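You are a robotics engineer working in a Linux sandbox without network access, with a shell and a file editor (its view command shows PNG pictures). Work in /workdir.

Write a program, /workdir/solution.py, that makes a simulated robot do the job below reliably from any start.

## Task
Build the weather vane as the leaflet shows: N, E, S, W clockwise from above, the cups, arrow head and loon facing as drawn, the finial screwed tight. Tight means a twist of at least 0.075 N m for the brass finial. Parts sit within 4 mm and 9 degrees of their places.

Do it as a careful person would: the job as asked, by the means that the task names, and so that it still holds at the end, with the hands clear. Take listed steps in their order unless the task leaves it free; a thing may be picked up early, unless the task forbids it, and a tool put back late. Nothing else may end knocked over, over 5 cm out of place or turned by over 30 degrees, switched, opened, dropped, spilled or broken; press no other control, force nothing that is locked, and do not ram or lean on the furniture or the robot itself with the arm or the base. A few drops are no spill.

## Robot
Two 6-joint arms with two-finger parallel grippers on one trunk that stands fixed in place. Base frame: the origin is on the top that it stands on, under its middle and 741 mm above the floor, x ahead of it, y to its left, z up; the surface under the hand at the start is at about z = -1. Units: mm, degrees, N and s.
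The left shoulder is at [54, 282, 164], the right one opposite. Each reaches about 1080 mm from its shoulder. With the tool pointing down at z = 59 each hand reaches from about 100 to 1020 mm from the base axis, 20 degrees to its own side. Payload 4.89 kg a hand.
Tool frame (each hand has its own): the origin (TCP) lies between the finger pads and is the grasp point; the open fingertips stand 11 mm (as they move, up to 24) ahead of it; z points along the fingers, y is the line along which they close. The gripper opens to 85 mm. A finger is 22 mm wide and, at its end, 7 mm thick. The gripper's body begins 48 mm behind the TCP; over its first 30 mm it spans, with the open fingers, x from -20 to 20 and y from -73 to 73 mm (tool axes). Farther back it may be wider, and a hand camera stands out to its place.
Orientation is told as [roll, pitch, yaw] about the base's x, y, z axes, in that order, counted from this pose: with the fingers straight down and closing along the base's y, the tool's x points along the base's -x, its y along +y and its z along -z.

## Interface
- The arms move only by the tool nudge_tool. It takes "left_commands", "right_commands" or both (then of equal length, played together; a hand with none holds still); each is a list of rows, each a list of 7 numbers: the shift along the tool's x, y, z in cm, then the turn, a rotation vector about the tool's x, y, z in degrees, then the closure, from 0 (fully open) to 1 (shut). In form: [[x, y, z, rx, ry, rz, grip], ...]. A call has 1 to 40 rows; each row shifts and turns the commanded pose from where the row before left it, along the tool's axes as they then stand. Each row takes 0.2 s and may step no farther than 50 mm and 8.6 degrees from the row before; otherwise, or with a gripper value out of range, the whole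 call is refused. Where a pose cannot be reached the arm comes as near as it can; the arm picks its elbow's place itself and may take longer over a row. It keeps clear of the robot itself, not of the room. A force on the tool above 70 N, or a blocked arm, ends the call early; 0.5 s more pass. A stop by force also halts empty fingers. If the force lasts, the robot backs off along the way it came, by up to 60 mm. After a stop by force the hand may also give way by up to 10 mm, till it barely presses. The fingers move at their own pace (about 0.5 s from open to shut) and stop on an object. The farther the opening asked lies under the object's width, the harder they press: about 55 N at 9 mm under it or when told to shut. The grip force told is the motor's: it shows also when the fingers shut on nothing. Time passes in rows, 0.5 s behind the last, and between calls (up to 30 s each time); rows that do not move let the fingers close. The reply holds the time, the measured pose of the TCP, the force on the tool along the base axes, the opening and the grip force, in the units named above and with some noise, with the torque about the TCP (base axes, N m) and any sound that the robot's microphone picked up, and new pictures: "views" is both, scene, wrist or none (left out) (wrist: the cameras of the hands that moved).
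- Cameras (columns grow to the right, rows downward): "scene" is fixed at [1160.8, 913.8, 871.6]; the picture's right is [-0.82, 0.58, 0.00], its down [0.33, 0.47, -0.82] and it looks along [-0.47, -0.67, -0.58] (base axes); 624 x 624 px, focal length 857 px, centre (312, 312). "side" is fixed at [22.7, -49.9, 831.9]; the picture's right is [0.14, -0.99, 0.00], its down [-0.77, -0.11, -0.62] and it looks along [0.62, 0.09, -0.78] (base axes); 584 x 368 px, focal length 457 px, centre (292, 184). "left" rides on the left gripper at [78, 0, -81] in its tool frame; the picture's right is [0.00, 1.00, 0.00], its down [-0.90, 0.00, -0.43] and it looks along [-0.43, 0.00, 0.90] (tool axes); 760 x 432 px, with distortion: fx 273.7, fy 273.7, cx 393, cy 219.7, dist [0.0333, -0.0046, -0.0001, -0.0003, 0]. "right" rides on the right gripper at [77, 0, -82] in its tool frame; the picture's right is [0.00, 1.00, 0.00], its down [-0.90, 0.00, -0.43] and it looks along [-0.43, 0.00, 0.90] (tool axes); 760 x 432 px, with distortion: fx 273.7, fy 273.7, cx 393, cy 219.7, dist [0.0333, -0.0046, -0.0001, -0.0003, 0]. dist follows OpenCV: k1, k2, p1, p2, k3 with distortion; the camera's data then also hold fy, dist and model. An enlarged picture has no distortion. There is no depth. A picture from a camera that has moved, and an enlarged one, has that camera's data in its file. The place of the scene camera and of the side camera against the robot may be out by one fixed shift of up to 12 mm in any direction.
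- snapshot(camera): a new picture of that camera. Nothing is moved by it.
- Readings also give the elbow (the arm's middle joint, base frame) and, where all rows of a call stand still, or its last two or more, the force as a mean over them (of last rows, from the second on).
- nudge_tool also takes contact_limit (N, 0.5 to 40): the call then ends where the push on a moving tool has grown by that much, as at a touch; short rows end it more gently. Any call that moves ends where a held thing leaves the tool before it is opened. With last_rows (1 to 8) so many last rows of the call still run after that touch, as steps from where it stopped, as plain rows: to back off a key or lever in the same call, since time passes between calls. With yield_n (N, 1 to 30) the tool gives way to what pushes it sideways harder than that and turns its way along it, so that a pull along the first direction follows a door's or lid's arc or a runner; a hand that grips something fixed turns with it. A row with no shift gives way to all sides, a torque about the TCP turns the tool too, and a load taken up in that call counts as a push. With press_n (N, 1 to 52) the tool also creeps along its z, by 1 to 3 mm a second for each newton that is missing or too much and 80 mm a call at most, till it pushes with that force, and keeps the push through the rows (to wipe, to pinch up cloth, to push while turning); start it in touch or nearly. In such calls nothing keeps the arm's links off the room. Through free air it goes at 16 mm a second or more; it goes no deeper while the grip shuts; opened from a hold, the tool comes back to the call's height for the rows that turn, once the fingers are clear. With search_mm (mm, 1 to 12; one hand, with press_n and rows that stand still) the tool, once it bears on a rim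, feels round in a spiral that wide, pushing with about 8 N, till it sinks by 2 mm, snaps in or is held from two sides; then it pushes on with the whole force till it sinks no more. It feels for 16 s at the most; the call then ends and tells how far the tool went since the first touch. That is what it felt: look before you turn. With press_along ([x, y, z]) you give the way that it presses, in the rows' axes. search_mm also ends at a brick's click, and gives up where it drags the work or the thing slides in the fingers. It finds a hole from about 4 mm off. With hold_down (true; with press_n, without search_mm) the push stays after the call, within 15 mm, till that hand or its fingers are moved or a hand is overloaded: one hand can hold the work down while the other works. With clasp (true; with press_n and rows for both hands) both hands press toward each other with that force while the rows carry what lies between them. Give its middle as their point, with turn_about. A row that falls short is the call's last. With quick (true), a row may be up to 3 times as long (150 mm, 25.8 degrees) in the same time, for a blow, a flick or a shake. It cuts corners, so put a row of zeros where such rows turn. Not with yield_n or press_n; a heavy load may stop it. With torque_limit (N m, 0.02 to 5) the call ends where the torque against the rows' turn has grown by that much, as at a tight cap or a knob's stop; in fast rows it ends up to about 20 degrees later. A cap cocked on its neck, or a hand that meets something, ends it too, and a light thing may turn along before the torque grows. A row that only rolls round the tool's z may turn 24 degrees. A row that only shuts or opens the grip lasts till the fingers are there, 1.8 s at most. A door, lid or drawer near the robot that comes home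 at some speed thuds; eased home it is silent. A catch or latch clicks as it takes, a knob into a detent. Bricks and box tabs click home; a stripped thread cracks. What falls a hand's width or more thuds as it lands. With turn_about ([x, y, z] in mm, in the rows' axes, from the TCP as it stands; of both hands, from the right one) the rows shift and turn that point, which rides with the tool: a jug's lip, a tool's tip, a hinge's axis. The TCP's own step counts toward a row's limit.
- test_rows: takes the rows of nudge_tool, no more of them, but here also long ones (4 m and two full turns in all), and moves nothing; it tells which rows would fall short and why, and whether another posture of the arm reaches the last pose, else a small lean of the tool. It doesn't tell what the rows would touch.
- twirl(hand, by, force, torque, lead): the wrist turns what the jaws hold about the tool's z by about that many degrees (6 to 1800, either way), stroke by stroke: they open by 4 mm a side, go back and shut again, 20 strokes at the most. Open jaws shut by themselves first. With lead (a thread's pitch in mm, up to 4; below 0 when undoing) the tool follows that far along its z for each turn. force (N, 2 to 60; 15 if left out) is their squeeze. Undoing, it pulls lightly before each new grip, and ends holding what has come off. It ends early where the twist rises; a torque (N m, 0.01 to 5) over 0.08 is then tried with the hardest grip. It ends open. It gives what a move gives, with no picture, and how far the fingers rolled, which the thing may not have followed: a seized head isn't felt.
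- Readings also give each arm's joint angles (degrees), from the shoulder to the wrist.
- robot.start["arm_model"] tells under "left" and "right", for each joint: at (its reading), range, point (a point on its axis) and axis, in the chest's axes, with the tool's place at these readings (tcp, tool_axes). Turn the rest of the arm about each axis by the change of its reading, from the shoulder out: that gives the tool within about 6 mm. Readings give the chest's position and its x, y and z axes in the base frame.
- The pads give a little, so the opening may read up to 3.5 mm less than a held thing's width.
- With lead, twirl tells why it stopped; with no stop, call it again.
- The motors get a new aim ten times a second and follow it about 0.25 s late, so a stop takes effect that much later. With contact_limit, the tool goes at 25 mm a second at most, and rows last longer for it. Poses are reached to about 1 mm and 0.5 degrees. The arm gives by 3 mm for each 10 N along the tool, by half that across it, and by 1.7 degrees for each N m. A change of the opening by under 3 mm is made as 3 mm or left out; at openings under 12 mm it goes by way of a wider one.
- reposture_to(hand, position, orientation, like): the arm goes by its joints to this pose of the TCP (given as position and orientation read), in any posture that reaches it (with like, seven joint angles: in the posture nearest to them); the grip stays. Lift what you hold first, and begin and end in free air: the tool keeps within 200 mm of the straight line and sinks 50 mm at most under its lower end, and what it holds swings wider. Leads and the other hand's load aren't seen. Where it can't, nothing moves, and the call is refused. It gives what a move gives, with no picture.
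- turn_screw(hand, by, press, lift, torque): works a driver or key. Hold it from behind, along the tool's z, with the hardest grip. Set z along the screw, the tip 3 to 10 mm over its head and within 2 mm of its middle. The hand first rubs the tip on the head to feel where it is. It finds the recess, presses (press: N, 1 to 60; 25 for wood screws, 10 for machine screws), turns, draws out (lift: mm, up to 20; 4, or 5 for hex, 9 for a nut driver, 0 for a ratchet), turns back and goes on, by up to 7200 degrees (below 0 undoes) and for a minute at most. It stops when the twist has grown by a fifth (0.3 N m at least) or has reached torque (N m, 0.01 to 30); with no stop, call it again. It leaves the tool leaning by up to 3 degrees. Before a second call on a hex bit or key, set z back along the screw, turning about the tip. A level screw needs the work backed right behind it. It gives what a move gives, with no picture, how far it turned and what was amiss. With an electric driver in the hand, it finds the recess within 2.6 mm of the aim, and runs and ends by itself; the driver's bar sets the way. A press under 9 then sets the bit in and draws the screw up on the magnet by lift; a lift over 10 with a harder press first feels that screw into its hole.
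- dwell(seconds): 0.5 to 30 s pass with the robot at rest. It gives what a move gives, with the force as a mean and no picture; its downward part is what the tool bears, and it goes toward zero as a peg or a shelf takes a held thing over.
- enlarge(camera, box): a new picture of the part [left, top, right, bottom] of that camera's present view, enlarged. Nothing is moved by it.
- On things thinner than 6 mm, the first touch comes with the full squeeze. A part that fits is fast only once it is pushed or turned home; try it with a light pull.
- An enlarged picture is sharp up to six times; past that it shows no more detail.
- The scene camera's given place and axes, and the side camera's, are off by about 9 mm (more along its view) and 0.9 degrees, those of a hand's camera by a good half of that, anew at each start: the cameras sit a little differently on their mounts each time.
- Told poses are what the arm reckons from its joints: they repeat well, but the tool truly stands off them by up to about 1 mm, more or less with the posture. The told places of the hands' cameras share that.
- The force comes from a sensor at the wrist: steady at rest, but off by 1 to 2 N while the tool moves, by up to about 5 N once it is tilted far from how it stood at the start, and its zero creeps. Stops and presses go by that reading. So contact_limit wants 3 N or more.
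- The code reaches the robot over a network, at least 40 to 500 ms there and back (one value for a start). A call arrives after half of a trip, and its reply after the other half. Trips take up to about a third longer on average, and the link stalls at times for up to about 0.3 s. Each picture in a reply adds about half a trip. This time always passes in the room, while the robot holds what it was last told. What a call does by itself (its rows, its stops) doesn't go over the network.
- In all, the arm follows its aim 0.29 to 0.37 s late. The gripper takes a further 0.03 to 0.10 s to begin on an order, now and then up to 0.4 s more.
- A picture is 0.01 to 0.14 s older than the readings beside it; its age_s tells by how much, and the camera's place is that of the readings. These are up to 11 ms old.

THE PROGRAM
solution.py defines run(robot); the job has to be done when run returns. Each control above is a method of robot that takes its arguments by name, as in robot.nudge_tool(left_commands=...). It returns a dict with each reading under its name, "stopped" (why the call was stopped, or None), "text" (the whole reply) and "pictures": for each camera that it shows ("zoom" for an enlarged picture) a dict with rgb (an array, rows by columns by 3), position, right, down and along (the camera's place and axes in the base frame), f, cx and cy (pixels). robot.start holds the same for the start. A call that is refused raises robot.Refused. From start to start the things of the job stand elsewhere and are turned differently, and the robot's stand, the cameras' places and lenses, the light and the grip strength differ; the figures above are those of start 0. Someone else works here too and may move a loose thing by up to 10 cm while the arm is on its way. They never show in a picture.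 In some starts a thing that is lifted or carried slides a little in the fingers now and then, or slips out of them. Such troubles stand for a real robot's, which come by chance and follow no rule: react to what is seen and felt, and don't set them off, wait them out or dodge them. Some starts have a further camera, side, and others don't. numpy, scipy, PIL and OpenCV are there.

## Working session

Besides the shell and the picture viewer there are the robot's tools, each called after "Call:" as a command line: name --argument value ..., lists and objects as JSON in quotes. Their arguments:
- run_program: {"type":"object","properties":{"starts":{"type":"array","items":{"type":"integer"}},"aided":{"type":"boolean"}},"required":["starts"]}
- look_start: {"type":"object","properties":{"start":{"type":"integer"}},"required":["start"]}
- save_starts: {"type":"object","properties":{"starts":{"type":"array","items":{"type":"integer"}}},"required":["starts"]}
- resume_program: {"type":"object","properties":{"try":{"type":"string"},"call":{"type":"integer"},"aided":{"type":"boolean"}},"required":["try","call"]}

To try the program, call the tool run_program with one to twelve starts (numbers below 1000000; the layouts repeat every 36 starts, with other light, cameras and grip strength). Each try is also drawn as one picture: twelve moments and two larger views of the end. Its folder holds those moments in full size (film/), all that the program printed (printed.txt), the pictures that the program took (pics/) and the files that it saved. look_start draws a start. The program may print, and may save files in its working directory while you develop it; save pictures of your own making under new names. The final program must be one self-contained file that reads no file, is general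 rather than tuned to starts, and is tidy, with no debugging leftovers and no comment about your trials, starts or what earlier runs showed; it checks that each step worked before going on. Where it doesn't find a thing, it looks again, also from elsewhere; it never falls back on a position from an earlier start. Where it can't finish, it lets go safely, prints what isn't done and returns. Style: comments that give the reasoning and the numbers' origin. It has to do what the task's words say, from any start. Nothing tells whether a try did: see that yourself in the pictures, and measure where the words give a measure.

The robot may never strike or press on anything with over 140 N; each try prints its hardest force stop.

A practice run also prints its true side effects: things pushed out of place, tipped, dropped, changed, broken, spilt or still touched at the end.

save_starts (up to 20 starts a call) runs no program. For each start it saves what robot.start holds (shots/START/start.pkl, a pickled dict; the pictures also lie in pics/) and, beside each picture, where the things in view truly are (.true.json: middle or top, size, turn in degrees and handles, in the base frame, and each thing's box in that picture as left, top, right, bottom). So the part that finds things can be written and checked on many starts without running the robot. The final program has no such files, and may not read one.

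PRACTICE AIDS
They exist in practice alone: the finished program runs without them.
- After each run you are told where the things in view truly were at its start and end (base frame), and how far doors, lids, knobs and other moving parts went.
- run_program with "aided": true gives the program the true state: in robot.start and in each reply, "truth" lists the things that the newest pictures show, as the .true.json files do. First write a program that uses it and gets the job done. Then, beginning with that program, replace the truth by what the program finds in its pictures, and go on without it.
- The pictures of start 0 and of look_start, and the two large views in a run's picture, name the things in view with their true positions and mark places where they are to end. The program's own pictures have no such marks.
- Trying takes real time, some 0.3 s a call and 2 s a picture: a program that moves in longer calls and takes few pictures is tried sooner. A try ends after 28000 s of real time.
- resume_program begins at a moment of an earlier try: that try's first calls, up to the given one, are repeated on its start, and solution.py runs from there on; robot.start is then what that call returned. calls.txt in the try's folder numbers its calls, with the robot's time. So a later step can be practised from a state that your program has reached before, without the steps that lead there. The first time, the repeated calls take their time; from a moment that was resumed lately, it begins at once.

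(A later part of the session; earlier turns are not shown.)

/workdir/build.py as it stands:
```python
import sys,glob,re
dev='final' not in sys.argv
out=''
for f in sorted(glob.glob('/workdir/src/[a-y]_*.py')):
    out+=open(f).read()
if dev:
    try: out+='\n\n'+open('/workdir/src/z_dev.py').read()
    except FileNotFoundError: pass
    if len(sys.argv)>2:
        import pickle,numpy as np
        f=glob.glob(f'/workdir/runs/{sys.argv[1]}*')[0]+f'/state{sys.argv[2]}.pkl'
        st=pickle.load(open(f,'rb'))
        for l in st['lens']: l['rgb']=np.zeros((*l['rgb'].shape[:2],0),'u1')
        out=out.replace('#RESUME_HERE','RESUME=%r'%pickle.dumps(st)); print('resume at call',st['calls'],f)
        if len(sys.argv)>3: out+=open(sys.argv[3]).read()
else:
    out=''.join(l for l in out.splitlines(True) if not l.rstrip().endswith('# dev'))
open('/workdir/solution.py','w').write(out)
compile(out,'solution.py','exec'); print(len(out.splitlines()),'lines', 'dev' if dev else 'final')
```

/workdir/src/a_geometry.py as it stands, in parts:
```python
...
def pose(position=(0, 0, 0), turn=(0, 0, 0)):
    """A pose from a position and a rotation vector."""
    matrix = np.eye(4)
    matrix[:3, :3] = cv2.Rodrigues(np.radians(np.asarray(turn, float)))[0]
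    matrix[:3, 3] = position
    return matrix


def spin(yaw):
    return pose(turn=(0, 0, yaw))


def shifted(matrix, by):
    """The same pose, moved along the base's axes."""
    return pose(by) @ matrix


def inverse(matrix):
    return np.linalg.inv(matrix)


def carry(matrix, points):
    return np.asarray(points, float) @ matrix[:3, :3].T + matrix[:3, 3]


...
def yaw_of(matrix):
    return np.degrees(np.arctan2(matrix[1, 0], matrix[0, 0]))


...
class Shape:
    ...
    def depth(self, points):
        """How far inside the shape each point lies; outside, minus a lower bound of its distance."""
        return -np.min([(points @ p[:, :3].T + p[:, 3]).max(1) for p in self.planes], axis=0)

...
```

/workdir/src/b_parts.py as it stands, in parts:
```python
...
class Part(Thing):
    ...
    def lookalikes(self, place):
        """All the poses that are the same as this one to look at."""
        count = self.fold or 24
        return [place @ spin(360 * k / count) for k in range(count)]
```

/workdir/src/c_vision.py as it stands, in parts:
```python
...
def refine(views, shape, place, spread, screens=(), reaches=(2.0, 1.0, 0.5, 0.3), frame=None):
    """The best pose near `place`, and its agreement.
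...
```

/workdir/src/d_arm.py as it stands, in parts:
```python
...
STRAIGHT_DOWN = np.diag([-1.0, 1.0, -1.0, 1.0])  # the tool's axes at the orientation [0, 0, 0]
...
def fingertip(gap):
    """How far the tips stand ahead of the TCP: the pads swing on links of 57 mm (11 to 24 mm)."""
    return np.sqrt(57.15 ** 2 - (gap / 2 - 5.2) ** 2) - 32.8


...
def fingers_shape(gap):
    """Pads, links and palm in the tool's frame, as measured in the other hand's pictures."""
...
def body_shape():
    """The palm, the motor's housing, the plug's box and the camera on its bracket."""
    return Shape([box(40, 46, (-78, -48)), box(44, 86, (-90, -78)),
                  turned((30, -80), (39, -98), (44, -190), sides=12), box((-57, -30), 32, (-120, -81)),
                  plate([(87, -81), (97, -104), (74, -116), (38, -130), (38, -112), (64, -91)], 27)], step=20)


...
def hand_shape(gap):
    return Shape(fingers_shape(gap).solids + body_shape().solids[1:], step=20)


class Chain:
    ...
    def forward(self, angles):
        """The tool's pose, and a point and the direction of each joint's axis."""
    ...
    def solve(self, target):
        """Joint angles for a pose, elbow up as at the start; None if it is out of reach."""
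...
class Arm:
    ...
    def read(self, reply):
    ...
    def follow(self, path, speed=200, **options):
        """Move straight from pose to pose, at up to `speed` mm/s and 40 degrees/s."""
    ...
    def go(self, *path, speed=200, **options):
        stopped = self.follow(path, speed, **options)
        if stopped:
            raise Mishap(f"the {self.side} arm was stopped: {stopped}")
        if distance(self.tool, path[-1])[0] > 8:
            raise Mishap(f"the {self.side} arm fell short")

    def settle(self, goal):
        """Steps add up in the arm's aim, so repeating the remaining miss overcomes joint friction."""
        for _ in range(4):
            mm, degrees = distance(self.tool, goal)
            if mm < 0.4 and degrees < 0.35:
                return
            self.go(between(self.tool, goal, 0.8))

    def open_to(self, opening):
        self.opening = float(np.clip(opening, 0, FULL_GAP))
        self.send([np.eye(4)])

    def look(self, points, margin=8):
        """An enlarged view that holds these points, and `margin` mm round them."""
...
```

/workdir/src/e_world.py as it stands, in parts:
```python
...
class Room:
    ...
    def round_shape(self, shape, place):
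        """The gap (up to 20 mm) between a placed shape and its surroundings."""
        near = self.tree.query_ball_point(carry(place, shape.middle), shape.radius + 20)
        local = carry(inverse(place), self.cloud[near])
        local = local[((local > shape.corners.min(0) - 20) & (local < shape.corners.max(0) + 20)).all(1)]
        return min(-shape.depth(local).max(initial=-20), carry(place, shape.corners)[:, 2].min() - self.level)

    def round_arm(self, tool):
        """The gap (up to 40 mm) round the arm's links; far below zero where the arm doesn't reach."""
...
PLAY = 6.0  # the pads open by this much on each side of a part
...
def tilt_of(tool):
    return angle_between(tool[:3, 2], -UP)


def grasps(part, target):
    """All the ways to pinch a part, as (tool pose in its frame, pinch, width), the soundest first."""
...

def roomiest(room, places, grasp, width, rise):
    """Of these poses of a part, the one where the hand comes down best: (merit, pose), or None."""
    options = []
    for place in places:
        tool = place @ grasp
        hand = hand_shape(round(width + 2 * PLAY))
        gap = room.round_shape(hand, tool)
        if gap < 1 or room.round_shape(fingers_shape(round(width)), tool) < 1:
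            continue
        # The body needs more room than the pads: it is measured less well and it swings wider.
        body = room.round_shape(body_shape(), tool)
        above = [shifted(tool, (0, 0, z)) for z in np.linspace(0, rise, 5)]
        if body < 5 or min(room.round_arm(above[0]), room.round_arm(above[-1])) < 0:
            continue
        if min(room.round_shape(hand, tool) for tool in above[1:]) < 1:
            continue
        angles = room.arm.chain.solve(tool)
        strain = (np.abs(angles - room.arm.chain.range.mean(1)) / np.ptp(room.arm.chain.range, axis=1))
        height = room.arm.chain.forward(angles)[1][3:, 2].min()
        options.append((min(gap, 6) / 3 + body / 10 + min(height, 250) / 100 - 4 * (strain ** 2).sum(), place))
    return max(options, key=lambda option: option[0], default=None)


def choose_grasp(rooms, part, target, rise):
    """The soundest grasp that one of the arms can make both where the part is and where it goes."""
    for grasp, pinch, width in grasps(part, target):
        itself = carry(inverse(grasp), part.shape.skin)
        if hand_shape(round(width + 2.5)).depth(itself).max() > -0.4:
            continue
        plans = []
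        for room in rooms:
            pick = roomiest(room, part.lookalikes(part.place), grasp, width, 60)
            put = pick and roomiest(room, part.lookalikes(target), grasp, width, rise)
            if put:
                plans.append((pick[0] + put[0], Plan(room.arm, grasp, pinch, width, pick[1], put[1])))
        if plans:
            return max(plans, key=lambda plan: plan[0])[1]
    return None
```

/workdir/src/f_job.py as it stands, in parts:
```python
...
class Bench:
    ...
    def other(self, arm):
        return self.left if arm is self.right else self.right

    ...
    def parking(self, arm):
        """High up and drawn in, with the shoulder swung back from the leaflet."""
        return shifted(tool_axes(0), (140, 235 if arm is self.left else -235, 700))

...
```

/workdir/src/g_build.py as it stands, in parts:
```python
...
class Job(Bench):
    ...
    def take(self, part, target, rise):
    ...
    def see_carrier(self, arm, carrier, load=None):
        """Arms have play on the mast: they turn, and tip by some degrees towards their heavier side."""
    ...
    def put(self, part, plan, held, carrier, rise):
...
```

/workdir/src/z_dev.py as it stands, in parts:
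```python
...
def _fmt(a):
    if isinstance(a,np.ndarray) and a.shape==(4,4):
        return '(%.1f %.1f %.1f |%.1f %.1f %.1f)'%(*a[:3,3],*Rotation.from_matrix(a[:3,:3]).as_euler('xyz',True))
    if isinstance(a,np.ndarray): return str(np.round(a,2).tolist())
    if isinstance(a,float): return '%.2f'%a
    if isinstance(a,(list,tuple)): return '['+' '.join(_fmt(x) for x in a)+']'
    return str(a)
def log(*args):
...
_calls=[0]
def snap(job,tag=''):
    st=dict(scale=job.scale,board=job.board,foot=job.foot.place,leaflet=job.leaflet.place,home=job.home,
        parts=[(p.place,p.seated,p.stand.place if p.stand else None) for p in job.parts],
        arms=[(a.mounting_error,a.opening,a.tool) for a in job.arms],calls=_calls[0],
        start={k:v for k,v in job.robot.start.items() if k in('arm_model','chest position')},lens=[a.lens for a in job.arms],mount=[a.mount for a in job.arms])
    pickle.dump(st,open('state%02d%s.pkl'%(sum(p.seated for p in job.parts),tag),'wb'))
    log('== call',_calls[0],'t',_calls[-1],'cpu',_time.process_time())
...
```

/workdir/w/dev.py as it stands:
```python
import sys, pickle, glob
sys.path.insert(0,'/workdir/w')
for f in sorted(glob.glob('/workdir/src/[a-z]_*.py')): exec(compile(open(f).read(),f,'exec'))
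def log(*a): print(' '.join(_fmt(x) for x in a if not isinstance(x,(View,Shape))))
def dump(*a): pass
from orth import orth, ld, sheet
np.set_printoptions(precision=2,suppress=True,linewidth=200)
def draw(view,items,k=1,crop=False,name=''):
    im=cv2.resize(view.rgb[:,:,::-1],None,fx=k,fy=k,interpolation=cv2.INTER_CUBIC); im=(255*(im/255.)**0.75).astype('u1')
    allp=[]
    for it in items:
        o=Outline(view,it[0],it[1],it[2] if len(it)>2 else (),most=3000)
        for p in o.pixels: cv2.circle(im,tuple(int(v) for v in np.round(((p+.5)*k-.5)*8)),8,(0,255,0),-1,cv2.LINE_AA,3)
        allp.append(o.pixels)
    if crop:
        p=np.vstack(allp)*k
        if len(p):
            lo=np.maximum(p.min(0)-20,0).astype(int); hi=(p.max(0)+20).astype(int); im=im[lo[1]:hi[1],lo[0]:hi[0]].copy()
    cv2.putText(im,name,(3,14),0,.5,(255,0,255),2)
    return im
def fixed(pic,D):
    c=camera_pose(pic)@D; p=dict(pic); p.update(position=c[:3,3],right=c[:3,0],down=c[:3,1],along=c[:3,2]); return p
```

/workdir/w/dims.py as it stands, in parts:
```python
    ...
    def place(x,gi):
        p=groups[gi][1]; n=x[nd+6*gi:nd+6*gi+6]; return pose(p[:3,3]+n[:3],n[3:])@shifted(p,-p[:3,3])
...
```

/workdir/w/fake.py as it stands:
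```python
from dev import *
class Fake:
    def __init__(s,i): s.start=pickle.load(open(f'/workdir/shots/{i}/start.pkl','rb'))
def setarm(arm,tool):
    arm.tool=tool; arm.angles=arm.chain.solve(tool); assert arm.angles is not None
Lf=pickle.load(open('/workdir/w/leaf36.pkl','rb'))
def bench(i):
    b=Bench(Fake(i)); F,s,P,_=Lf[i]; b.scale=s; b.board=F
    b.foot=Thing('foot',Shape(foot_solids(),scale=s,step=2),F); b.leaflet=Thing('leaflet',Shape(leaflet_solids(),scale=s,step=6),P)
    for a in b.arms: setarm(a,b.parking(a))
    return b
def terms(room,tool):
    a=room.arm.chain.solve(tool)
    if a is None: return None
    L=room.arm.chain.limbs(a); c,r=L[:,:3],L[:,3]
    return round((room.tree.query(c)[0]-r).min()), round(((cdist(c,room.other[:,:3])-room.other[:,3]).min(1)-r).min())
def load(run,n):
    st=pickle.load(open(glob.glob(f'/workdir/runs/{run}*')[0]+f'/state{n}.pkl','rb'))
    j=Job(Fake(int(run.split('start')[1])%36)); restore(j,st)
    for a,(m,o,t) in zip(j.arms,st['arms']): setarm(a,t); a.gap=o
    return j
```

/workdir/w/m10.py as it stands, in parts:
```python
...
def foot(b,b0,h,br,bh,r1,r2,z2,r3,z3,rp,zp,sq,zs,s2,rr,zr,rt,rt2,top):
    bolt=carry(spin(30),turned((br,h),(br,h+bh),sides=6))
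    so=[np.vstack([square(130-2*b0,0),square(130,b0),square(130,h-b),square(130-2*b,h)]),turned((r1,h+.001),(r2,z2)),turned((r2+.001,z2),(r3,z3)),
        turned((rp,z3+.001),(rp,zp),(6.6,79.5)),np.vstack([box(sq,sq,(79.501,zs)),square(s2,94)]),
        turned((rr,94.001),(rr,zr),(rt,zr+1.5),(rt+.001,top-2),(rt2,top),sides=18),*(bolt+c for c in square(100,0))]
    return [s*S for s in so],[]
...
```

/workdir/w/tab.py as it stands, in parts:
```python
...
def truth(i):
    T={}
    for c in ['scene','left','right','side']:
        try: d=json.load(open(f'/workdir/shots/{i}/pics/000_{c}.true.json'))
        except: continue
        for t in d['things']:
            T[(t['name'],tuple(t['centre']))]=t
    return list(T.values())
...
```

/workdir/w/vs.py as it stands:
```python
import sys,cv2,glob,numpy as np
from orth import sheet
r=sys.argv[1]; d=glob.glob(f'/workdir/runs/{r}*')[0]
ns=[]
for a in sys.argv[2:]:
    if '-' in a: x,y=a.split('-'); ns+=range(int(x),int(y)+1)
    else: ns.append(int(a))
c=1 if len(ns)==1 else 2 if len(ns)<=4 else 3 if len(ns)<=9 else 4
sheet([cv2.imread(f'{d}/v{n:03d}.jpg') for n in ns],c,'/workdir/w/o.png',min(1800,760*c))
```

```bash
cd /workdir && ls runs; tail -40 runs/017_start7/log.txt; cat runs/017_start7/calls.txt | tail -20
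```

```text
003_start2
004_start2
005_start18
006_start18
007_start18
008_start18
008_start2
008_start21
008_start7
009_start0
009_start12
009_start21
009_start32
009_start6
009_start7
010_start12
010_start17
010_start21
010_start7
011_start17
011_start7
012_start17
012_start7
013_start7
014_start7
015_start7
016_start7
017_start7
room left -48.90 119.84
card 2.60 [0.6, 0.3, -2.4]
leaflet 0.98 (295.2 -22.6 2.0 |-0.1 -0.1 97.6) #112
plan loon left tilts 0.00 0.02 pinch [-0.0, 0.0, 11.28]
  close 0.95 (0.2 -0.2 0.0 |0.0 0.0 -0.1) #113
  open 16.80 16.82 (0.1 0.1 -0.3 |-0.3 0.2 -0.1) [-0.5, 0.4, 0.3]
  shut 5.00 4.82 (0.0 0.2 -0.3 |0.4 0.2 0.4) [-0.3, 0.0, 0.4]
  held0 0.92 (0.5 0.5 0.4 |-1.3 2.3 -0.4) #114
  foot 0.93 (0.1 -0.4 -0.0 |0.0 0.0 0.0) #115
  carrier 0.95 (-0.1 -0.0 192.8 |0.6 -0.8 -0.3) #116
  held1 0.90 (0.5 0.2 0.1 |-1.5 -1.0 -0.4) 5.00 #117
  tight 0.89 (0.1 -0.1 0.0 |-0.0 -0.0 0.2)
  down 6.04 (0.6 0.8 6.3 |0.0 -0.3 -0.2) [-0.2, -0.6, 0.4] 5.00
  down 5 (0.6 0.6 5.6 |0.0 -0.3 -0.2) [-0.1, -1.0, 1.3] 5.00
  down -2 (0.3 0.7 -2.2 |0.0 -0.4 -0.2) [0.2, -0.5, 1.6] 5.00
  carrier 0.93 (0.5 0.5 193.4 |1.1 -3.2 -0.7) #118
  seated 0.91 (-0.1 0.2 0.1 |0.2 -0.7 0.6) #119
== call 540 t 1095.50 cpu 23.81
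room left 52.73 117.81
plan arrow left tilts 0.00 3.42 pinch [0.0, 0.0, 11.3]
  close 0.93 (0.4 -0.1 -0.0 |0.0 0.0 0.1) #120
  open 17.50 17.78 (-0.3 0.1 0.3 |-0.1 -0.1 0.1) [0.2, -0.4, 0.5]
  shut 5.60 5.78 (-0.2 0.2 -0.4 |-0.1 -0.1 0.1) [0.0, -0.1, 0.2]
  held0 0.93 (-0.4 -0.3 -0.3 |-1.1 0.0 0.1) #121
  foot 0.94 (-0.2 0.4 -0.0 |-0.0 -0.0 -0.1) #122
  carrier 0.90 (0.7 0.6 193.4 |0.2 -3.1 -0.8) #123
  held1 0.94 (-0.6 -0.5 0.4 |-0.7 -0.0 0.0) 5.60 #124
  tight 0.94 (-0.3 -0.4 -0.1 |-0.1 -0.0 0.1)
  down 6.04 (0.3 0.4 6.8 |0.4 0.1 0.3) [0.5, 0.2, -0.4] 5.60
  down 5 (-0.3 1.0 4.6 |0.4 -0.1 0.3) [-0.1, 1.9, 0.2] 5.60
  down -2 (-0.6 0.8 -2.0 |0.4 -0.1 0.3) [0.0, 2.7, 0.5] 5.60
  carrier 0.90 (1.2 0.6 193.3 |1.1 -2.2 -0.2) #125
  seated 0.87 (-1.9 0.6 -0.0 |-0.3 2.6 0.4) #126
== call 572 t 1142.60 cpu 25.57
room right -5.11 46.69
card 2.60 [0.6, -0.1, -2.1]
leaflet 0.95 (272.3 136.6 1.8 |-0.0 -0.1 97.2) #127
plan finial right tilts 5.00 4.98 pinch [0.0, 0.0, 20.97]
  close 0.84 (0.2 -0.3 -0.0 |0.0 0.0 0.0) #128
   stop: touch
572 1143.7 s enlarge
573 1148.6 s nudge_tool
574 1152.6 s nudge_tool
575 1154.0 s nudge_tool
576 1156.9 s nudge_tool
577 1158.5 s nudge_tool
578 1159.8 s nudge_tool
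579 1167.2 s nudge_tool
580 1169.5 s nudge_tool
581 1170.9 s nudge_tool
582 1172.5 s nudge_tool
583 1173.8 s nudge_tool
584 1178.2 s nudge_tool
585 1178.5 s enlarge
586 1189.3 s nudge_tool
587 1190.5 s nudge_tool
588 1190.8 s enlarge
589 1192.7 s nudge_tool
590 1193.9 s nudge_tool
591 1195.7 s nudge_tool
```

```bash
cd /workdir/w && python3 tab.py | tail -62; python3 - <<'E'
from tab import *
for i in range(36):
    T=truth(i); f=[t for t in T if t['name']=='weather vane foot'][0]
    a=np.radians(f['yaw']); Rm=np.array([[np.cos(a),np.sin(a)],[-np.sin(a),np.cos(a)]])
    print(i,f['centre'],f['yaw'],[ (t['name'],(Rm@(np.array(t['centre'][:2])-f['centre'][:2])).round().tolist()) for t in T if 'fin' in t['name'] or 'loon' in t['name'] or 'arrow' in t['name']])
E
```

```text
17 16 [504.0, -15.0, 118.0] [128.0, 128.0, 229.0] 84.0 [4.0, 233.0] wnse
18 16 [502.0, 61.0, 117.0] [125.0, 125.0, 224.0] 90.0 [5.0, 229.0] wnse
19 16 [489.0, 94.0, 116.0] [123.0, 123.0, 221.0] 97.0 [6.0, 227.0] wnse
20 16 [495.0, -4.0, 119.0] [125.0, 125.0, 224.0] 84.0 [6.0, 231.0] wnse
21 16 [482.0, -44.0, 119.0] [125.0, 125.0, 223.0] 79.0 [7.0, 230.0] wnse
22 16 [494.0, -9.0, 112.0] [123.0, 123.0, 221.0] 87.0 [1.0, 222.0] wnse
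23 16 [497.0, 59.0, 122.0] [129.0, 129.0, 230.0] 92.0 [7.0, 237.0] wnse
24 16 [517.0, 116.0, 116.0] [126.0, 126.0, 225.0] 97.0 [3.0, 229.0] wnse
25 16 [468.0, 139.0, 114.0] [126.0, 126.0, 225.0] 99.0 [1.0, 226.0] wnse
26 16 [511.0, -5.0, 123.0] [130.0, 130.0, 232.0] 83.0 [7.0, 240.0] wnse
27 16 [504.0, -11.0, 111.0] [122.0, 122.0, 218.0] 83.0 [2.0, 221.0] wnse
28 16 [483.0, 89.0, 116.0] [129.0, 129.0, 231.0] 94.0 [1.0, 232.0] wnse
29 16 [511.0, 85.0, 112.0] [121.0, 121.0, 217.0] 92.0 [4.0, 221.0] wnse
30 16 [485.0, 8.0, 111.0] [123.0, 123.0, 220.0] 80.0 [2.0, 221.0] wnse
31 16 [510.0, 46.0, 118.0] [126.0, 126.0, 226.0] 100.0 [5.0, 230.0] wnse
32 16 [505.0, 27.0, 113.0] [120.0, 120.0, 215.0] 86.0 [6.0, 221.0] wnse
33 16 [511.0, -2.0, 114.0] [124.0, 124.0, 222.0] 97.0 [3.0, 225.0] wnse
34 16 [485.0, 26.0, 110.0] [121.0, 121.0, 216.0] 89.0 [2.0, 218.0] wnse
35 16 [495.0, 15.0, 109.0] [121.0, 121.0, 216.0] 98.0 [1.0, 217.0] wnse
weather vane foot 36
  min [  0.   0.   0. 120. 120. 215.   0. 215.   0.]
  max [  0.   0.   0. 130. 130. 232.   0. 233.   0.]
copper rain skirt 36
  min [ 138.8 -290.1    0.    52.    52.    18.     0.    18.     0. ]
  max [ 151.3 -266.9    0.    56.    56.    20.     0.    20.     0. ]
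large copper ball 36
  min [ 139.3 -200.4    0.    44.    44.    35.     0.    35.     0. ]
  max [ 150.8 -183.7    0.    48.    48.    38.     0.    38.     0. ]
compass cross 36
  min [ -41.  -199.6   45.   165.   165.    13.     0.    13.     0. ]
  max [ -36.2 -185.    45.   178.   178.    14.     0.    14.     0. ]
mast sleeve 36
  min [  69.2 -270.1    0.    20.    20.    46.     0.    46.     0. ]
  max [  76.4 -248.7    0.    22.    22.    50.     0.    50.     0. ]
cup rotor 36
  min [-42.7 193.7   0.  119.  103.   20.    0.   20.    0. ]
  max [-37.6 209.6   0.  128.  111.   22.    0.   22.    0. ]
small copper ball 36
  min [ 63.2 185.2   0.   30.   30.   24.    0.   24.    0. ]
  max [ 70.9 200.3   0.   32.   32.   26.    0.   26.    0. ]
brass thrust ring 36
  min [ 62.4 268.6   0.   20.   20.    7.    7.   15.    0. ]
  max [ 71.3 289.5   0.   22.   22.    8.    8.   16.    0. ]
vane bar 36
  min [148.   -1.6   0.  183.   22.   20.    0.   20.    0. ]
  max [159.7   1.4   0.  198.   24.   22.    0.   22.    0. ]
north letter 36
  min [  -3.5 -385.     0.    28.    15.    49.     1.    50.     0. ]
  max [   3.4 -355.7    0.    30.    16.    53.     2.    54.     0. ]
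east letter 36
  min [ 148.4 -385.6    0.    28.    15.    49.     1.    50.     0. ]
  max [ 162.2 -354.4    0.    30.    16.    53.     2.    54.     0. ]
south letter 36
  min [  73.  -385.3    0.    28.    15.    49.     1.    50.     0. ]
  max [  82.5 -355.6    0.    30.    16.    53.     2.    54.     0. ]
west letter 36
  min [ -82.  -384.3    0.    32.    15.    49.     1.    50.     0. ]
  max [ -71.4 -355.8    0.    34.    16.    53.     2.    54.     0. ]
wind cup 108
  min [-78.9 360.5   0.   31.   19.   49.    1.   50.    0. ]
  max [ 74.5 389.6   0.   34.   21.   53.    2.   55.    0. ]
{'yaw', 'box', 'name', 'foot_top_z', 'centre', 'size', 'tilt'}
0 [504.0, 61.0, 118.0] 93.0 []
1 [498.0, 122.0, 117.0] 98.0 []
2 [445.0, -131.0, 120.0] 76.0 []
3 [490.0, 79.0, 115.0] 89.0 []
4 [474.0, 105.0, 116.0] 97.0 []
5 [476.0, 107.0, 114.0] 95.0 []
6 [488.0, 114.0, 125.0] 98.0 []
7 [476.0, 139.0, 119.0] 101.0 []
8 [497.0, 23.0, 120.0] 85.0 []
9 [505.0, 13.0, 112.0] 87.0 []
10 [531.0, 50.0, 110.0] 89.0 []
11 [506.0, 48.0, 118.0] 90.0 []
12 [479.0, 124.0, 119.0] 102.0 []
13 [489.0, 51.0, 120.0] 86.0 []
14 [485.0, 112.0, 114.0] 97.0 []
15 [455.0, 146.0, 119.0] 100.0 []
16 [472.0, 151.0, 117.0] 99.0 []
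17 [504.0, -15.0, 118.0] 84.0 []
18 [502.0, 61.0, 117.0] 90.0 []
19 [489.0, 94.0, 116.0] 97.0 []
20 [495.0, -4.0, 119.0] 84.0 []
21 [482.0, -44.0, 119.0] 79.0 []
22 [494.0, -9.0, 112.0] 87.0 []
23 [497.0, 59.0, 122.0] 92.0 []
24 [517.0, 116.0, 116.0] 97.0 []
25 [468.0, 139.0, 114.0] 99.0 []
26 [511.0, -5.0, 123.0] 83.0 []
27 [504.0, -11.0, 111.0] 83.0 []
28 [483.0, 89.0, 116.0] 94.0 []
29 [511.0, 85.0, 112.0] 92.0 []
30 [485.0, 8.0, 111.0] 80.0 []
31 [510.0, 46.0, 118.0] 100.0 []
32 [505.0, 27.0, 113.0] 86.0 []
33 [511.0, -2.0, 114.0] 97.0 []
34 [485.0, 26.0, 110.0] 89.0 []
35 [495.0, 15.0, 109.0] 98.0 []
```

```bash
cd /workdir/w && cat > t9.py <<'E'
from fake import *
j=load('017_start7','17'); s=j.scale
j.leaflet.place=None
part=j.parts[-1]; arm=j.right; setarm(j.left,j.parking(j.left))
target=j.foot.place@pose((0,0,222*s))
print(s,_fmt(inverse(j.foot.place)@part.place))
for p in j.parts: 
    if p.name in('loon','arrow','bar'): print(p.name,_fmt(inverse(j.foot.place)@p.place))
room=j.room(arm,[part])
n=0
for grasp,pinch,width in grasps(part,target):
    if tilt_of(part.place@grasp)>1: continue
    print(pinch,_fmt(grasp), hand_shape(round(width + 2.5)).depth(carry(inverse(grasp), part.shape.skin)).max())
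    if pinch[0]==0 and pinch[2]>19:
      for where in (part.place,target):
        print([ (round(room.round_shape(hand_shape(round(width+12)),pl@grasp),1),round(room.round_shape(fingers_shape(round(width)),pl@grasp),1),round(room.round_arm(pl@grasp))) for pl in part.lookalikes(where)[::2]])
    n+=1
    if n>17: break
E
python3 t9.py
```

```text
Traceback (most recent call last):
  File "/workdir/w/t9.py", line 6, in <module>
    print(s,_fmt(inverse(j.foot.place)@part.place))
            ^^^^
NameError: name '_fmt' is not defined
```

```bash
cd /workdir/w && echo 'fmt=_fmt' >> dev.py && sed -i 's/_fmt/fmt/g' t9.py && python3 t9.py
```

```text
0.9630597377263397 (-135.6 -80.5 0.2 |-0.0 0.0 -101.2)
bar (1.2 0.6 193.3 |1.1 -2.2 -0.2)
loon (-86.0 0.6 203.5 |1.1 -2.2 -0.2)
arrow (87.3 0.1 210.1 |1.1 -2.2 -0.2)
[-0.    0.   10.97] (0.0 0.0 16.4 |180.0 0.0 180.0) -1.2506711997386564
[ 0.    0.   10.97] (0.0 0.0 16.4 |180.0 0.0 0.0) -1.2506711997386564
[-0.    0.   14.97] (0.0 0.0 20.4 |180.0 0.0 180.0) -1.2506711997386564
[ 0.    0.   14.97] (0.0 0.0 20.4 |180.0 0.0 0.0) -1.2506711997386564
[-0.    0.   17.47] (0.0 0.0 22.9 |180.0 0.0 180.0) -1.2506711997386564
[ 0.    0.   17.47] (0.0 0.0 22.9 |180.0 0.0 0.0) -1.2506711997386564
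[ 4.    0.   17.47] (4.0 0.0 22.9 |180.0 0.0 180.0) -1.2506711997386564
[-4.    0.   17.47] (4.0 0.0 22.9 |180.0 0.0 0.0) -1.2506711997386564
[-0.    0.   19.47] (0.0 0.0 24.9 |180.0 0.0 180.0) -1.2506711997386564
[(np.float64(1.9), np.float64(0.9), -7), (np.float64(1.9), np.float64(0.9), -7), (np.float64(1.9), np.float64(0.9), -7), (np.float64(1.9), np.float64(0.9), -7), (np.float64(1.9), np.float64(0.9), -7), (np.float64(1.9), np.float64(0.9), -7), (np.float64(1.9), np.float64(0.9), -7), (np.float64(1.9), np.float64(0.9), -100), (np.float64(1.9), np.float64(0.9), -7), (np.float64(1.9), np.float64(0.9), -7), (np.float64(1.9), np.float64(0.9), -7), (np.float64(-0.7), np.float64(0.9), -7)]
[(np.float64(5.7), np.float64(0.4), 40), (np.float64(5.0), np.float64(0.5), 40), (np.float64(-4.0), np.float64(-3.2), 40), (np.float64(-3.2), np.float64(-0.5), 40), (np.float64(-4.0), np.float64(-3.3), -100), (np.float64(4.5), np.float64(0.2), 40), (np.float64(5.7), np.float64(0.4), 40), (np.float64(5.0), np.float64(0.5), 40), (np.float64(-4.0), np.float64(-3.2), 40), (np.float64(-3.2), np.float64(-0.5), 40), (np.float64(-4.0), np.float64(-3.3), 40), (np.float64(4.5), np.float64(0.2), 40)]
[ 0.    0.   19.47] (0.0 0.0 24.9 |180.0 0.0 0.0) -1.2506711997386564
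[(np.float64(1.9), np.float64(0.9), -7), (np.float64(1.9), np.float64(0.9), -100), (np.float64(1.9), np.float64(0.9), -7), (np.float64(1.9), np.float64(0.9), -7), (np.float64(1.9), np.float64(0.9), -7), (np.float64(-0.7), np.float64(0.9), -7), (np.float64(1.9), np.float64(0.9), -7), (np.float64(1.9), np.float64(0.9), -7), (np.float64(1.9), np.float64(0.9), -7), (np.float64(1.9), np.float64(0.9), -7), (np.float64(1.9), np.float64(0.9), -7), (np.float64(1.9), np.float64(0.9), -7)]
[(np.float64(5.7), np.float64(0.4), 40), (np.float64(5.0), np.float64(0.5), 40), (np.float64(-4.0), np.float64(-3.2), 40), (np.float64(-3.2), np.float64(-0.5), 40), (np.float64(-4.0), np.float64(-3.3), 40), (np.float64(4.5), np.float64(0.2), 40), (np.float64(5.7), np.float64(0.4), 40), (np.float64(5.0), np.float64(0.5), 40), (np.float64(-4.0), np.float64(-3.2), 40), (np.float64(-3.2), np.float64(-0.5), 40), (np.float64(-4.0), np.float64(-3.3), -100), (np.float64(4.5), np.float64(0.2), 40)]
[ 4.    0.   19.47] (4.0 0.0 24.9 |180.0 0.0 180.0) -1.2506711997386564
[-4.    0.   19.47] (4.0 0.0 24.9 |180.0 0.0 0.0) -1.2506711997386564
[-0.    0.   20.97] (0.0 0.0 26.4 |180.0 0.0 180.0) -1.2506711997386564
[(np.float64(3.4), np.float64(2.4), -6), (np.float64(3.4), np.float64(2.4), -6), (np.float64(3.4), np.float64(2.4), -6), (np.float64(3.4), np.float64(2.4), -6), (np.float64(3.4), np.float64(2.4), -6), (np.float64(3.4), np.float64(2.4), -6), (np.float64(3.4), np.float64(2.4), -6), (np.float64(3.4), np.float64(2.4), -100), (np.float64(3.4), np.float64(2.4), -6), (np.float64(3.4), np.float64(2.4), -6), (np.float64(3.4), np.float64(2.4), -6), (np.float64(-0.5), np.float64(2.4), -6)]
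[(np.float64(5.7), np.float64(1.4), 40), (np.float64(5.0), np.float64(1.6), 40), (np.float64(-2.5), np.float64(-2.5), 40), (np.float64(-1.7), np.float64(0.6), 40), (np.float64(-2.5), np.float64(-2.3), -100), (np.float64(4.5), np.float64(1.2), 40), (np.float64(5.7), np.float64(1.4), 40), (np.float64(5.0), np.float64(1.6), 40), (np.float64(-2.5), np.float64(-2.5), 40), (np.float64(-1.7), np.float64(0.6), 40), (np.float64(-2.5), np.float64(-2.3), 40), (np.float64(4.5), np.float64(1.2), 40)]
[ 0.    0.   20.97] (0.0 0.0 26.4 |180.0 0.0 0.0) -1.2506711997386564
[(np.float64(3.4), np.float64(2.4), -6), (np.float64(3.4), np.float64(2.4), -100), (np.float64(3.4), np.float64(2.4), -6), (np.float64(3.4), np.float64(2.4), -6), (np.float64(3.4), np.float64(2.4), -6), (np.float64(-0.5), np.float64(2.4), -6), (np.float64(3.4), np.float64(2.4), -6), (np.float64(3.4), np.float64(2.4), -6), (np.float64(3.4), np.float64(2.4), -6), (np.float64(3.4), np.float64(2.4), -6), (np.float64(3.4), np.float64(2.4), -6), (np.float64(3.4), np.float64(2.4), -6)]
[(np.float64(5.7), np.float64(1.4), 40), (np.float64(5.0), np.float64(1.6), 40), (np.float64(-2.5), np.float64(-2.5), 40), (np.float64(-1.7), np.float64(0.6), 40), (np.float64(-2.5), np.float64(-2.3), 40), (np.float64(4.5), np.float64(1.2), 40), (np.float64(5.7), np.float64(1.4), 40), (np.float64(5.0), np.float64(1.6), 40), (np.float64(-2.5), np.float64(-2.5), 40), (np.float64(-1.7), np.float64(0.6), 40), (np.float64(-2.5), np.float64(-2.3), -100), (np.float64(4.5), np.float64(1.2), 40)]
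[ 7.    0.   19.47] (7.0 0.0 24.9 |180.0 0.0 180.0) -1.2506711997386564
[-7.    0.   19.47] (7.0 0.0 24.9 |180.0 0.0 0.0) -1.2506711997386564
[ 7.    0.   20.97] (7.0 0.0 26.4 |180.0 0.0 180.0) -1.2506711997386564
[-7.    0.   20.97] (7.0 0.0 26.4 |180.0 0.0 0.0) -1.2506711997386564
```

```bash
cd /workdir && python3 - <<'E'
import re
p='src/e_world.py'; s=open(p).read()
a=s.index('def roomiest'); b=s.index('def choose_grasp')
s=s[:a]+'''def roomiest(room, places, grasp, width, rise):
    """Of these poses of a part, the one where the hand comes down best: (merit, pose), or None."""
    options = []
    for place in places:
        tool = place @ grasp
        above = [shifted(tool, (0, 0, z)) for z in np.linspace(0, rise, 2 + int(rise / 20))]
        if room.round_shape(fingers_shape(round(width)), tool) < 1:
            continue
        fingers = min(room.round_shape(fingers_shape(round(width + 2 * PLAY)), tool) for tool in above)
        # The body needs more room than the pads: it is measured less well and it swings wider.
        body = fingers >= 1 and min(room.round_shape(body_shape(), tool) for tool in above)
        links = body >= 6 and min(room.round_arm(tool) for tool in above[::len(above) // 2] + above[-1:])
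        if links <= 0:
            continue
        angles = room.arm.chain.solve(tool)
        strain = (np.abs(angles - room.arm.chain.range.mean(1)) / np.ptp(room.arm.chain.range, axis=1))
        height = room.arm.chain.forward(angles)[1][3:, 2].min()
        merit = min(fingers, 6) / 3 + body / 7 + min(links, 20) / 20 + min(height, 250) / 100 - 4 * (strain ** 2).sum()
        options.append((merit, place))
    return max(options, key=lambda option: option[0], default=None)


'''+s[b:]
open(p,'w').write(s)
E
cd w && cat > t9.py <<'E'
from fake import *
import time
j=load('017_start7','17'); s=j.scale
j.leaflet.place=None
part=j.parts[-1]
target=j.foot.place@pose((0,0,222*s))
for arm in j.arms:
    setarm(j.other(arm),j.parking(j.other(arm)))
    room=j.room(arm,[part]); t=time.time()
    plan=choose_grasp([room],part,target,23)
    if not plan: print(None,time.time()-t); continue
    A,B=plan.pick@plan.grasp,plan.put@plan.grasp
    print(arm.side,tilt_of(A),plan.centre,fmt(inverse(j.foot.place)@A),fmt(inverse(j.foot.place)@B),time.time()-t)
    for T in (A,B): print([(round(room.round_shape(body_shape(),shifted(T,(0,0,z)))),round(room.round_arm(shifted(T,(0,0,z))))) for z in range(0,121,15)])
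E
python3 t9.py
```

```text
right 4.9999187836893775 [ 0.    0.   20.97] (-137.3 -81.1 26.4 |-180.0 -5.0 18.8) (1.8 0.0 240.1 |-180.0 -5.0 -180.0) 1.460240364074707
[(20, 4), (20, 16), (20, 29), (20, 36), (20, 38), (20, 40), (20, 40), (20, 40), (20, 40)]
[(20, 40), (20, 40), (20, 40), (20, 40), (20, 40), (20, 40), (20, 40), (20, 40), (20, 40)]
None 7.470913648605347
```

```bash
cd /workdir && cat > w/x1.py <<'E'

def resumed(job):
    part=job.parts[-1]; s=job.scale; robot=job.robot
    target=job.foot.place@pose((0,0,222*s)); rise=11*s+12
    plan,held=job.take(part,target,rise); arm=plan.arm
    try: job.put(part,plan,held,job.foot,rise)
    except Mishap as e: log('mishap',str(e))
    held=inverse(arm.tool)@part.place
    def st(tag,r=None):
        if r: arm.read(r)
        r=r or arm.read(robot.dwell(seconds=0.6))
        log(tag,inverse(job.foot.place)@arm.tool,arm.force,r[arm.side+'_torque'],arm.gap,arm.angles[5],'call',_calls[0])
        return r
    def see(tag,guess):
        view=arm.look(carry(guess,part.shape.corners),margin=14)
        p,sc=refine([view],part.shape,guess,(1,1,3,3,3,0.01),[(fingers_shape(round(arm.gap)),arm.tool)])
        log(tag,sc,inverse(job.foot.place)@p,view,part.shape,p); return p
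    st('contact'); p=see('fin',part.place)
    axis=pose(job.foot.place[:3,3])
    for k in range(2):
        arm.follow([axis@spin(-20)@inverse(axis)@arm.tool]); st('turned')
    p=see('fin',p)
    arm.open_to(plan.width+9); st('open'); p=see('fin',p)
    up=pose(p[:3,3]*(0,0,1)+job.foot.place[:3,3]*(1,1,0))@spin(yaw_of(plan.put@plan.grasp@STRAIGHT_DOWN))
    grasp=pose((0,0,fingertip(plan.width)+1.5))@STRAIGHT_DOWN
    arm.go(up@spin(40)@grasp,speed=20); arm.settle(up@spin(40)@grasp); st('regrasp'); p=see('fin',p)
    part.place=p; snap(job,'b')
    r=robot.twirl(hand=arm.side,by=60,force=15,lead=1.25,torque=0.11); print(r['text']); st('twirl60',r); arm.opening=arm.gap; p=see('fin',p)
E
python3 build.py 017_start7 17 w/x1.py
```

```text
resume at call 572 /workdir/runs/017_start7/state17.pkl
1422 lines dev
```

Call:
resume_program --try "017_start7" --call 572

```text
start 7: the program ran to its end; ended at 1254 s after 56 calls; force stops 0; side effects: none; picture: runs/018_start7/film.png
truly, at the start (base frame, mm): weather vane foot middle [476.0, 139.0, 119.0], turned 101.0 degrees; copper rain skirt middle [671.0, -109.0, 16.0], turned 101.0 degrees; large copper ball middle [654.0, -23.0, 25.0], turned 101.0 degrees; compass cross middle [474.0, -58.0, 13.0], turned 146.0 degrees; mast sleeve middle [596.0, -104.0, 31.0], turned 101.0 degrees; cup rotor middle [398.0, 330.0, 17.0], turned 101.0 degrees; small copper ball middle [505.0, 341.0, 19.0], turned 101.0 degrees; brass thrust ring middle [489.0, 426.0, 18.0], turned 101.0 degrees; vane bar middle [627.0, 168.0, 17.0], turned 101.0 degrees; north letter middle [546.0, -226.0, 34.0], turned 101.0 degrees; east letter middle [698.0, -197.0, 34.0], turned 101.0 degrees; south letter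 middle [622.0, -212.0, 34.0], turned 101.0 degrees; west letter middle [470.0, -241.0, 34.0], turned 101.0 degrees; wind cup middle [331.0, 494.0, 34.0], turned 101.0 degrees; wind cup middle [402.0, 508.0, 34.0], turned 101.0 degrees; wind cup middle [473.0, 522.0, 34.0], turned 101.0 degrees
truly, at the end (base frame, mm): weather vane foot middle [477.0, 140.0, 119.0], turned 101.0 degrees; copper rain skirt middle [477.0, 140.0, 38.0], turned 80.0 degrees; large copper ball middle [477.0, 140.0, 66.0], turned 133.0 degrees; compass cross middle [477.0, 140.0, 91.0], turned 101.0 degrees; mast sleeve middle [477.0, 140.0, 122.0], turned 97.0 degrees; cup rotor middle [490.0, 142.0, 156.0], turned 101.0 degrees; small copper ball middle [477.0, 140.0, 179.0], turned 98.0 degrees; brass thrust ring middle [476.0, 140.0, 196.0], turned 68.0 degrees; vane bar middle [477.0, 140.0, 210.0], turned 101.0 degrees; north letter middle [402.0, 125.0, 111.0], turned -169.0 degrees; east letter middle [462.0, 216.0, 111.0], turned 101.0 degrees; south letter middle [553.0, 154.0, 111.0], turned 11.0 degrees; west letter middle [492.0, 64.0, 111.0], turned -80.0 degrees; wind cup middle [456.0, 86.0, 173.0], turned -109.0 degrees; wind cup middle [442.0, 186.0, 173.0], turned 131.0 degrees; wind cup middle [535.0, 149.0, 173.0], turned 11.0 degrees
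time_s: 1253.6
left_position: [139.5, 234.0, 700.3]
left_orientation: [-0.1, 0.0, 0.4]
left_ft_force: [-0.4, 0.4, 0.0]
left_mean force: [-0.06, 0.41, -0.21]
left_torque: [-0.04, -0.05, 0.02]
left_finger_gap: 18.2
left_grasp_force: 0.0
left_joint angles: [25.4, -12.9, 0.0, 34.7, 21.9, 89.9, 25.8]
left_elbow: [-29.0, 454.2, 578.0]
right_position: [476.8, 140.3, 257.5]
right_orientation: [-0.2, 0.2, 80.9]
right_ft_force: [0.6, 0.5, 0.4]
right_mean force: [0.57, 0.65, 0.15]
right_torque: [-0.05, 0.09, -0.01]
right_finger_gap: 37.3
right_grasp_force: 0.0
right_joint angles: [42.4, 27.4, 0.0, 68.7, 96.1, 90.2, -38.6]
right_elbow: [200.0, -283.0, 541.0]
chest position: [-0.1, 0.0, 164.2]
chest axes: [[1.0, 0.0, 0.0], [0.0, 1.0, 0.0], [0.0, 0.0, 1.0]]
fingers rolled: 60.0
strokes: 1
```

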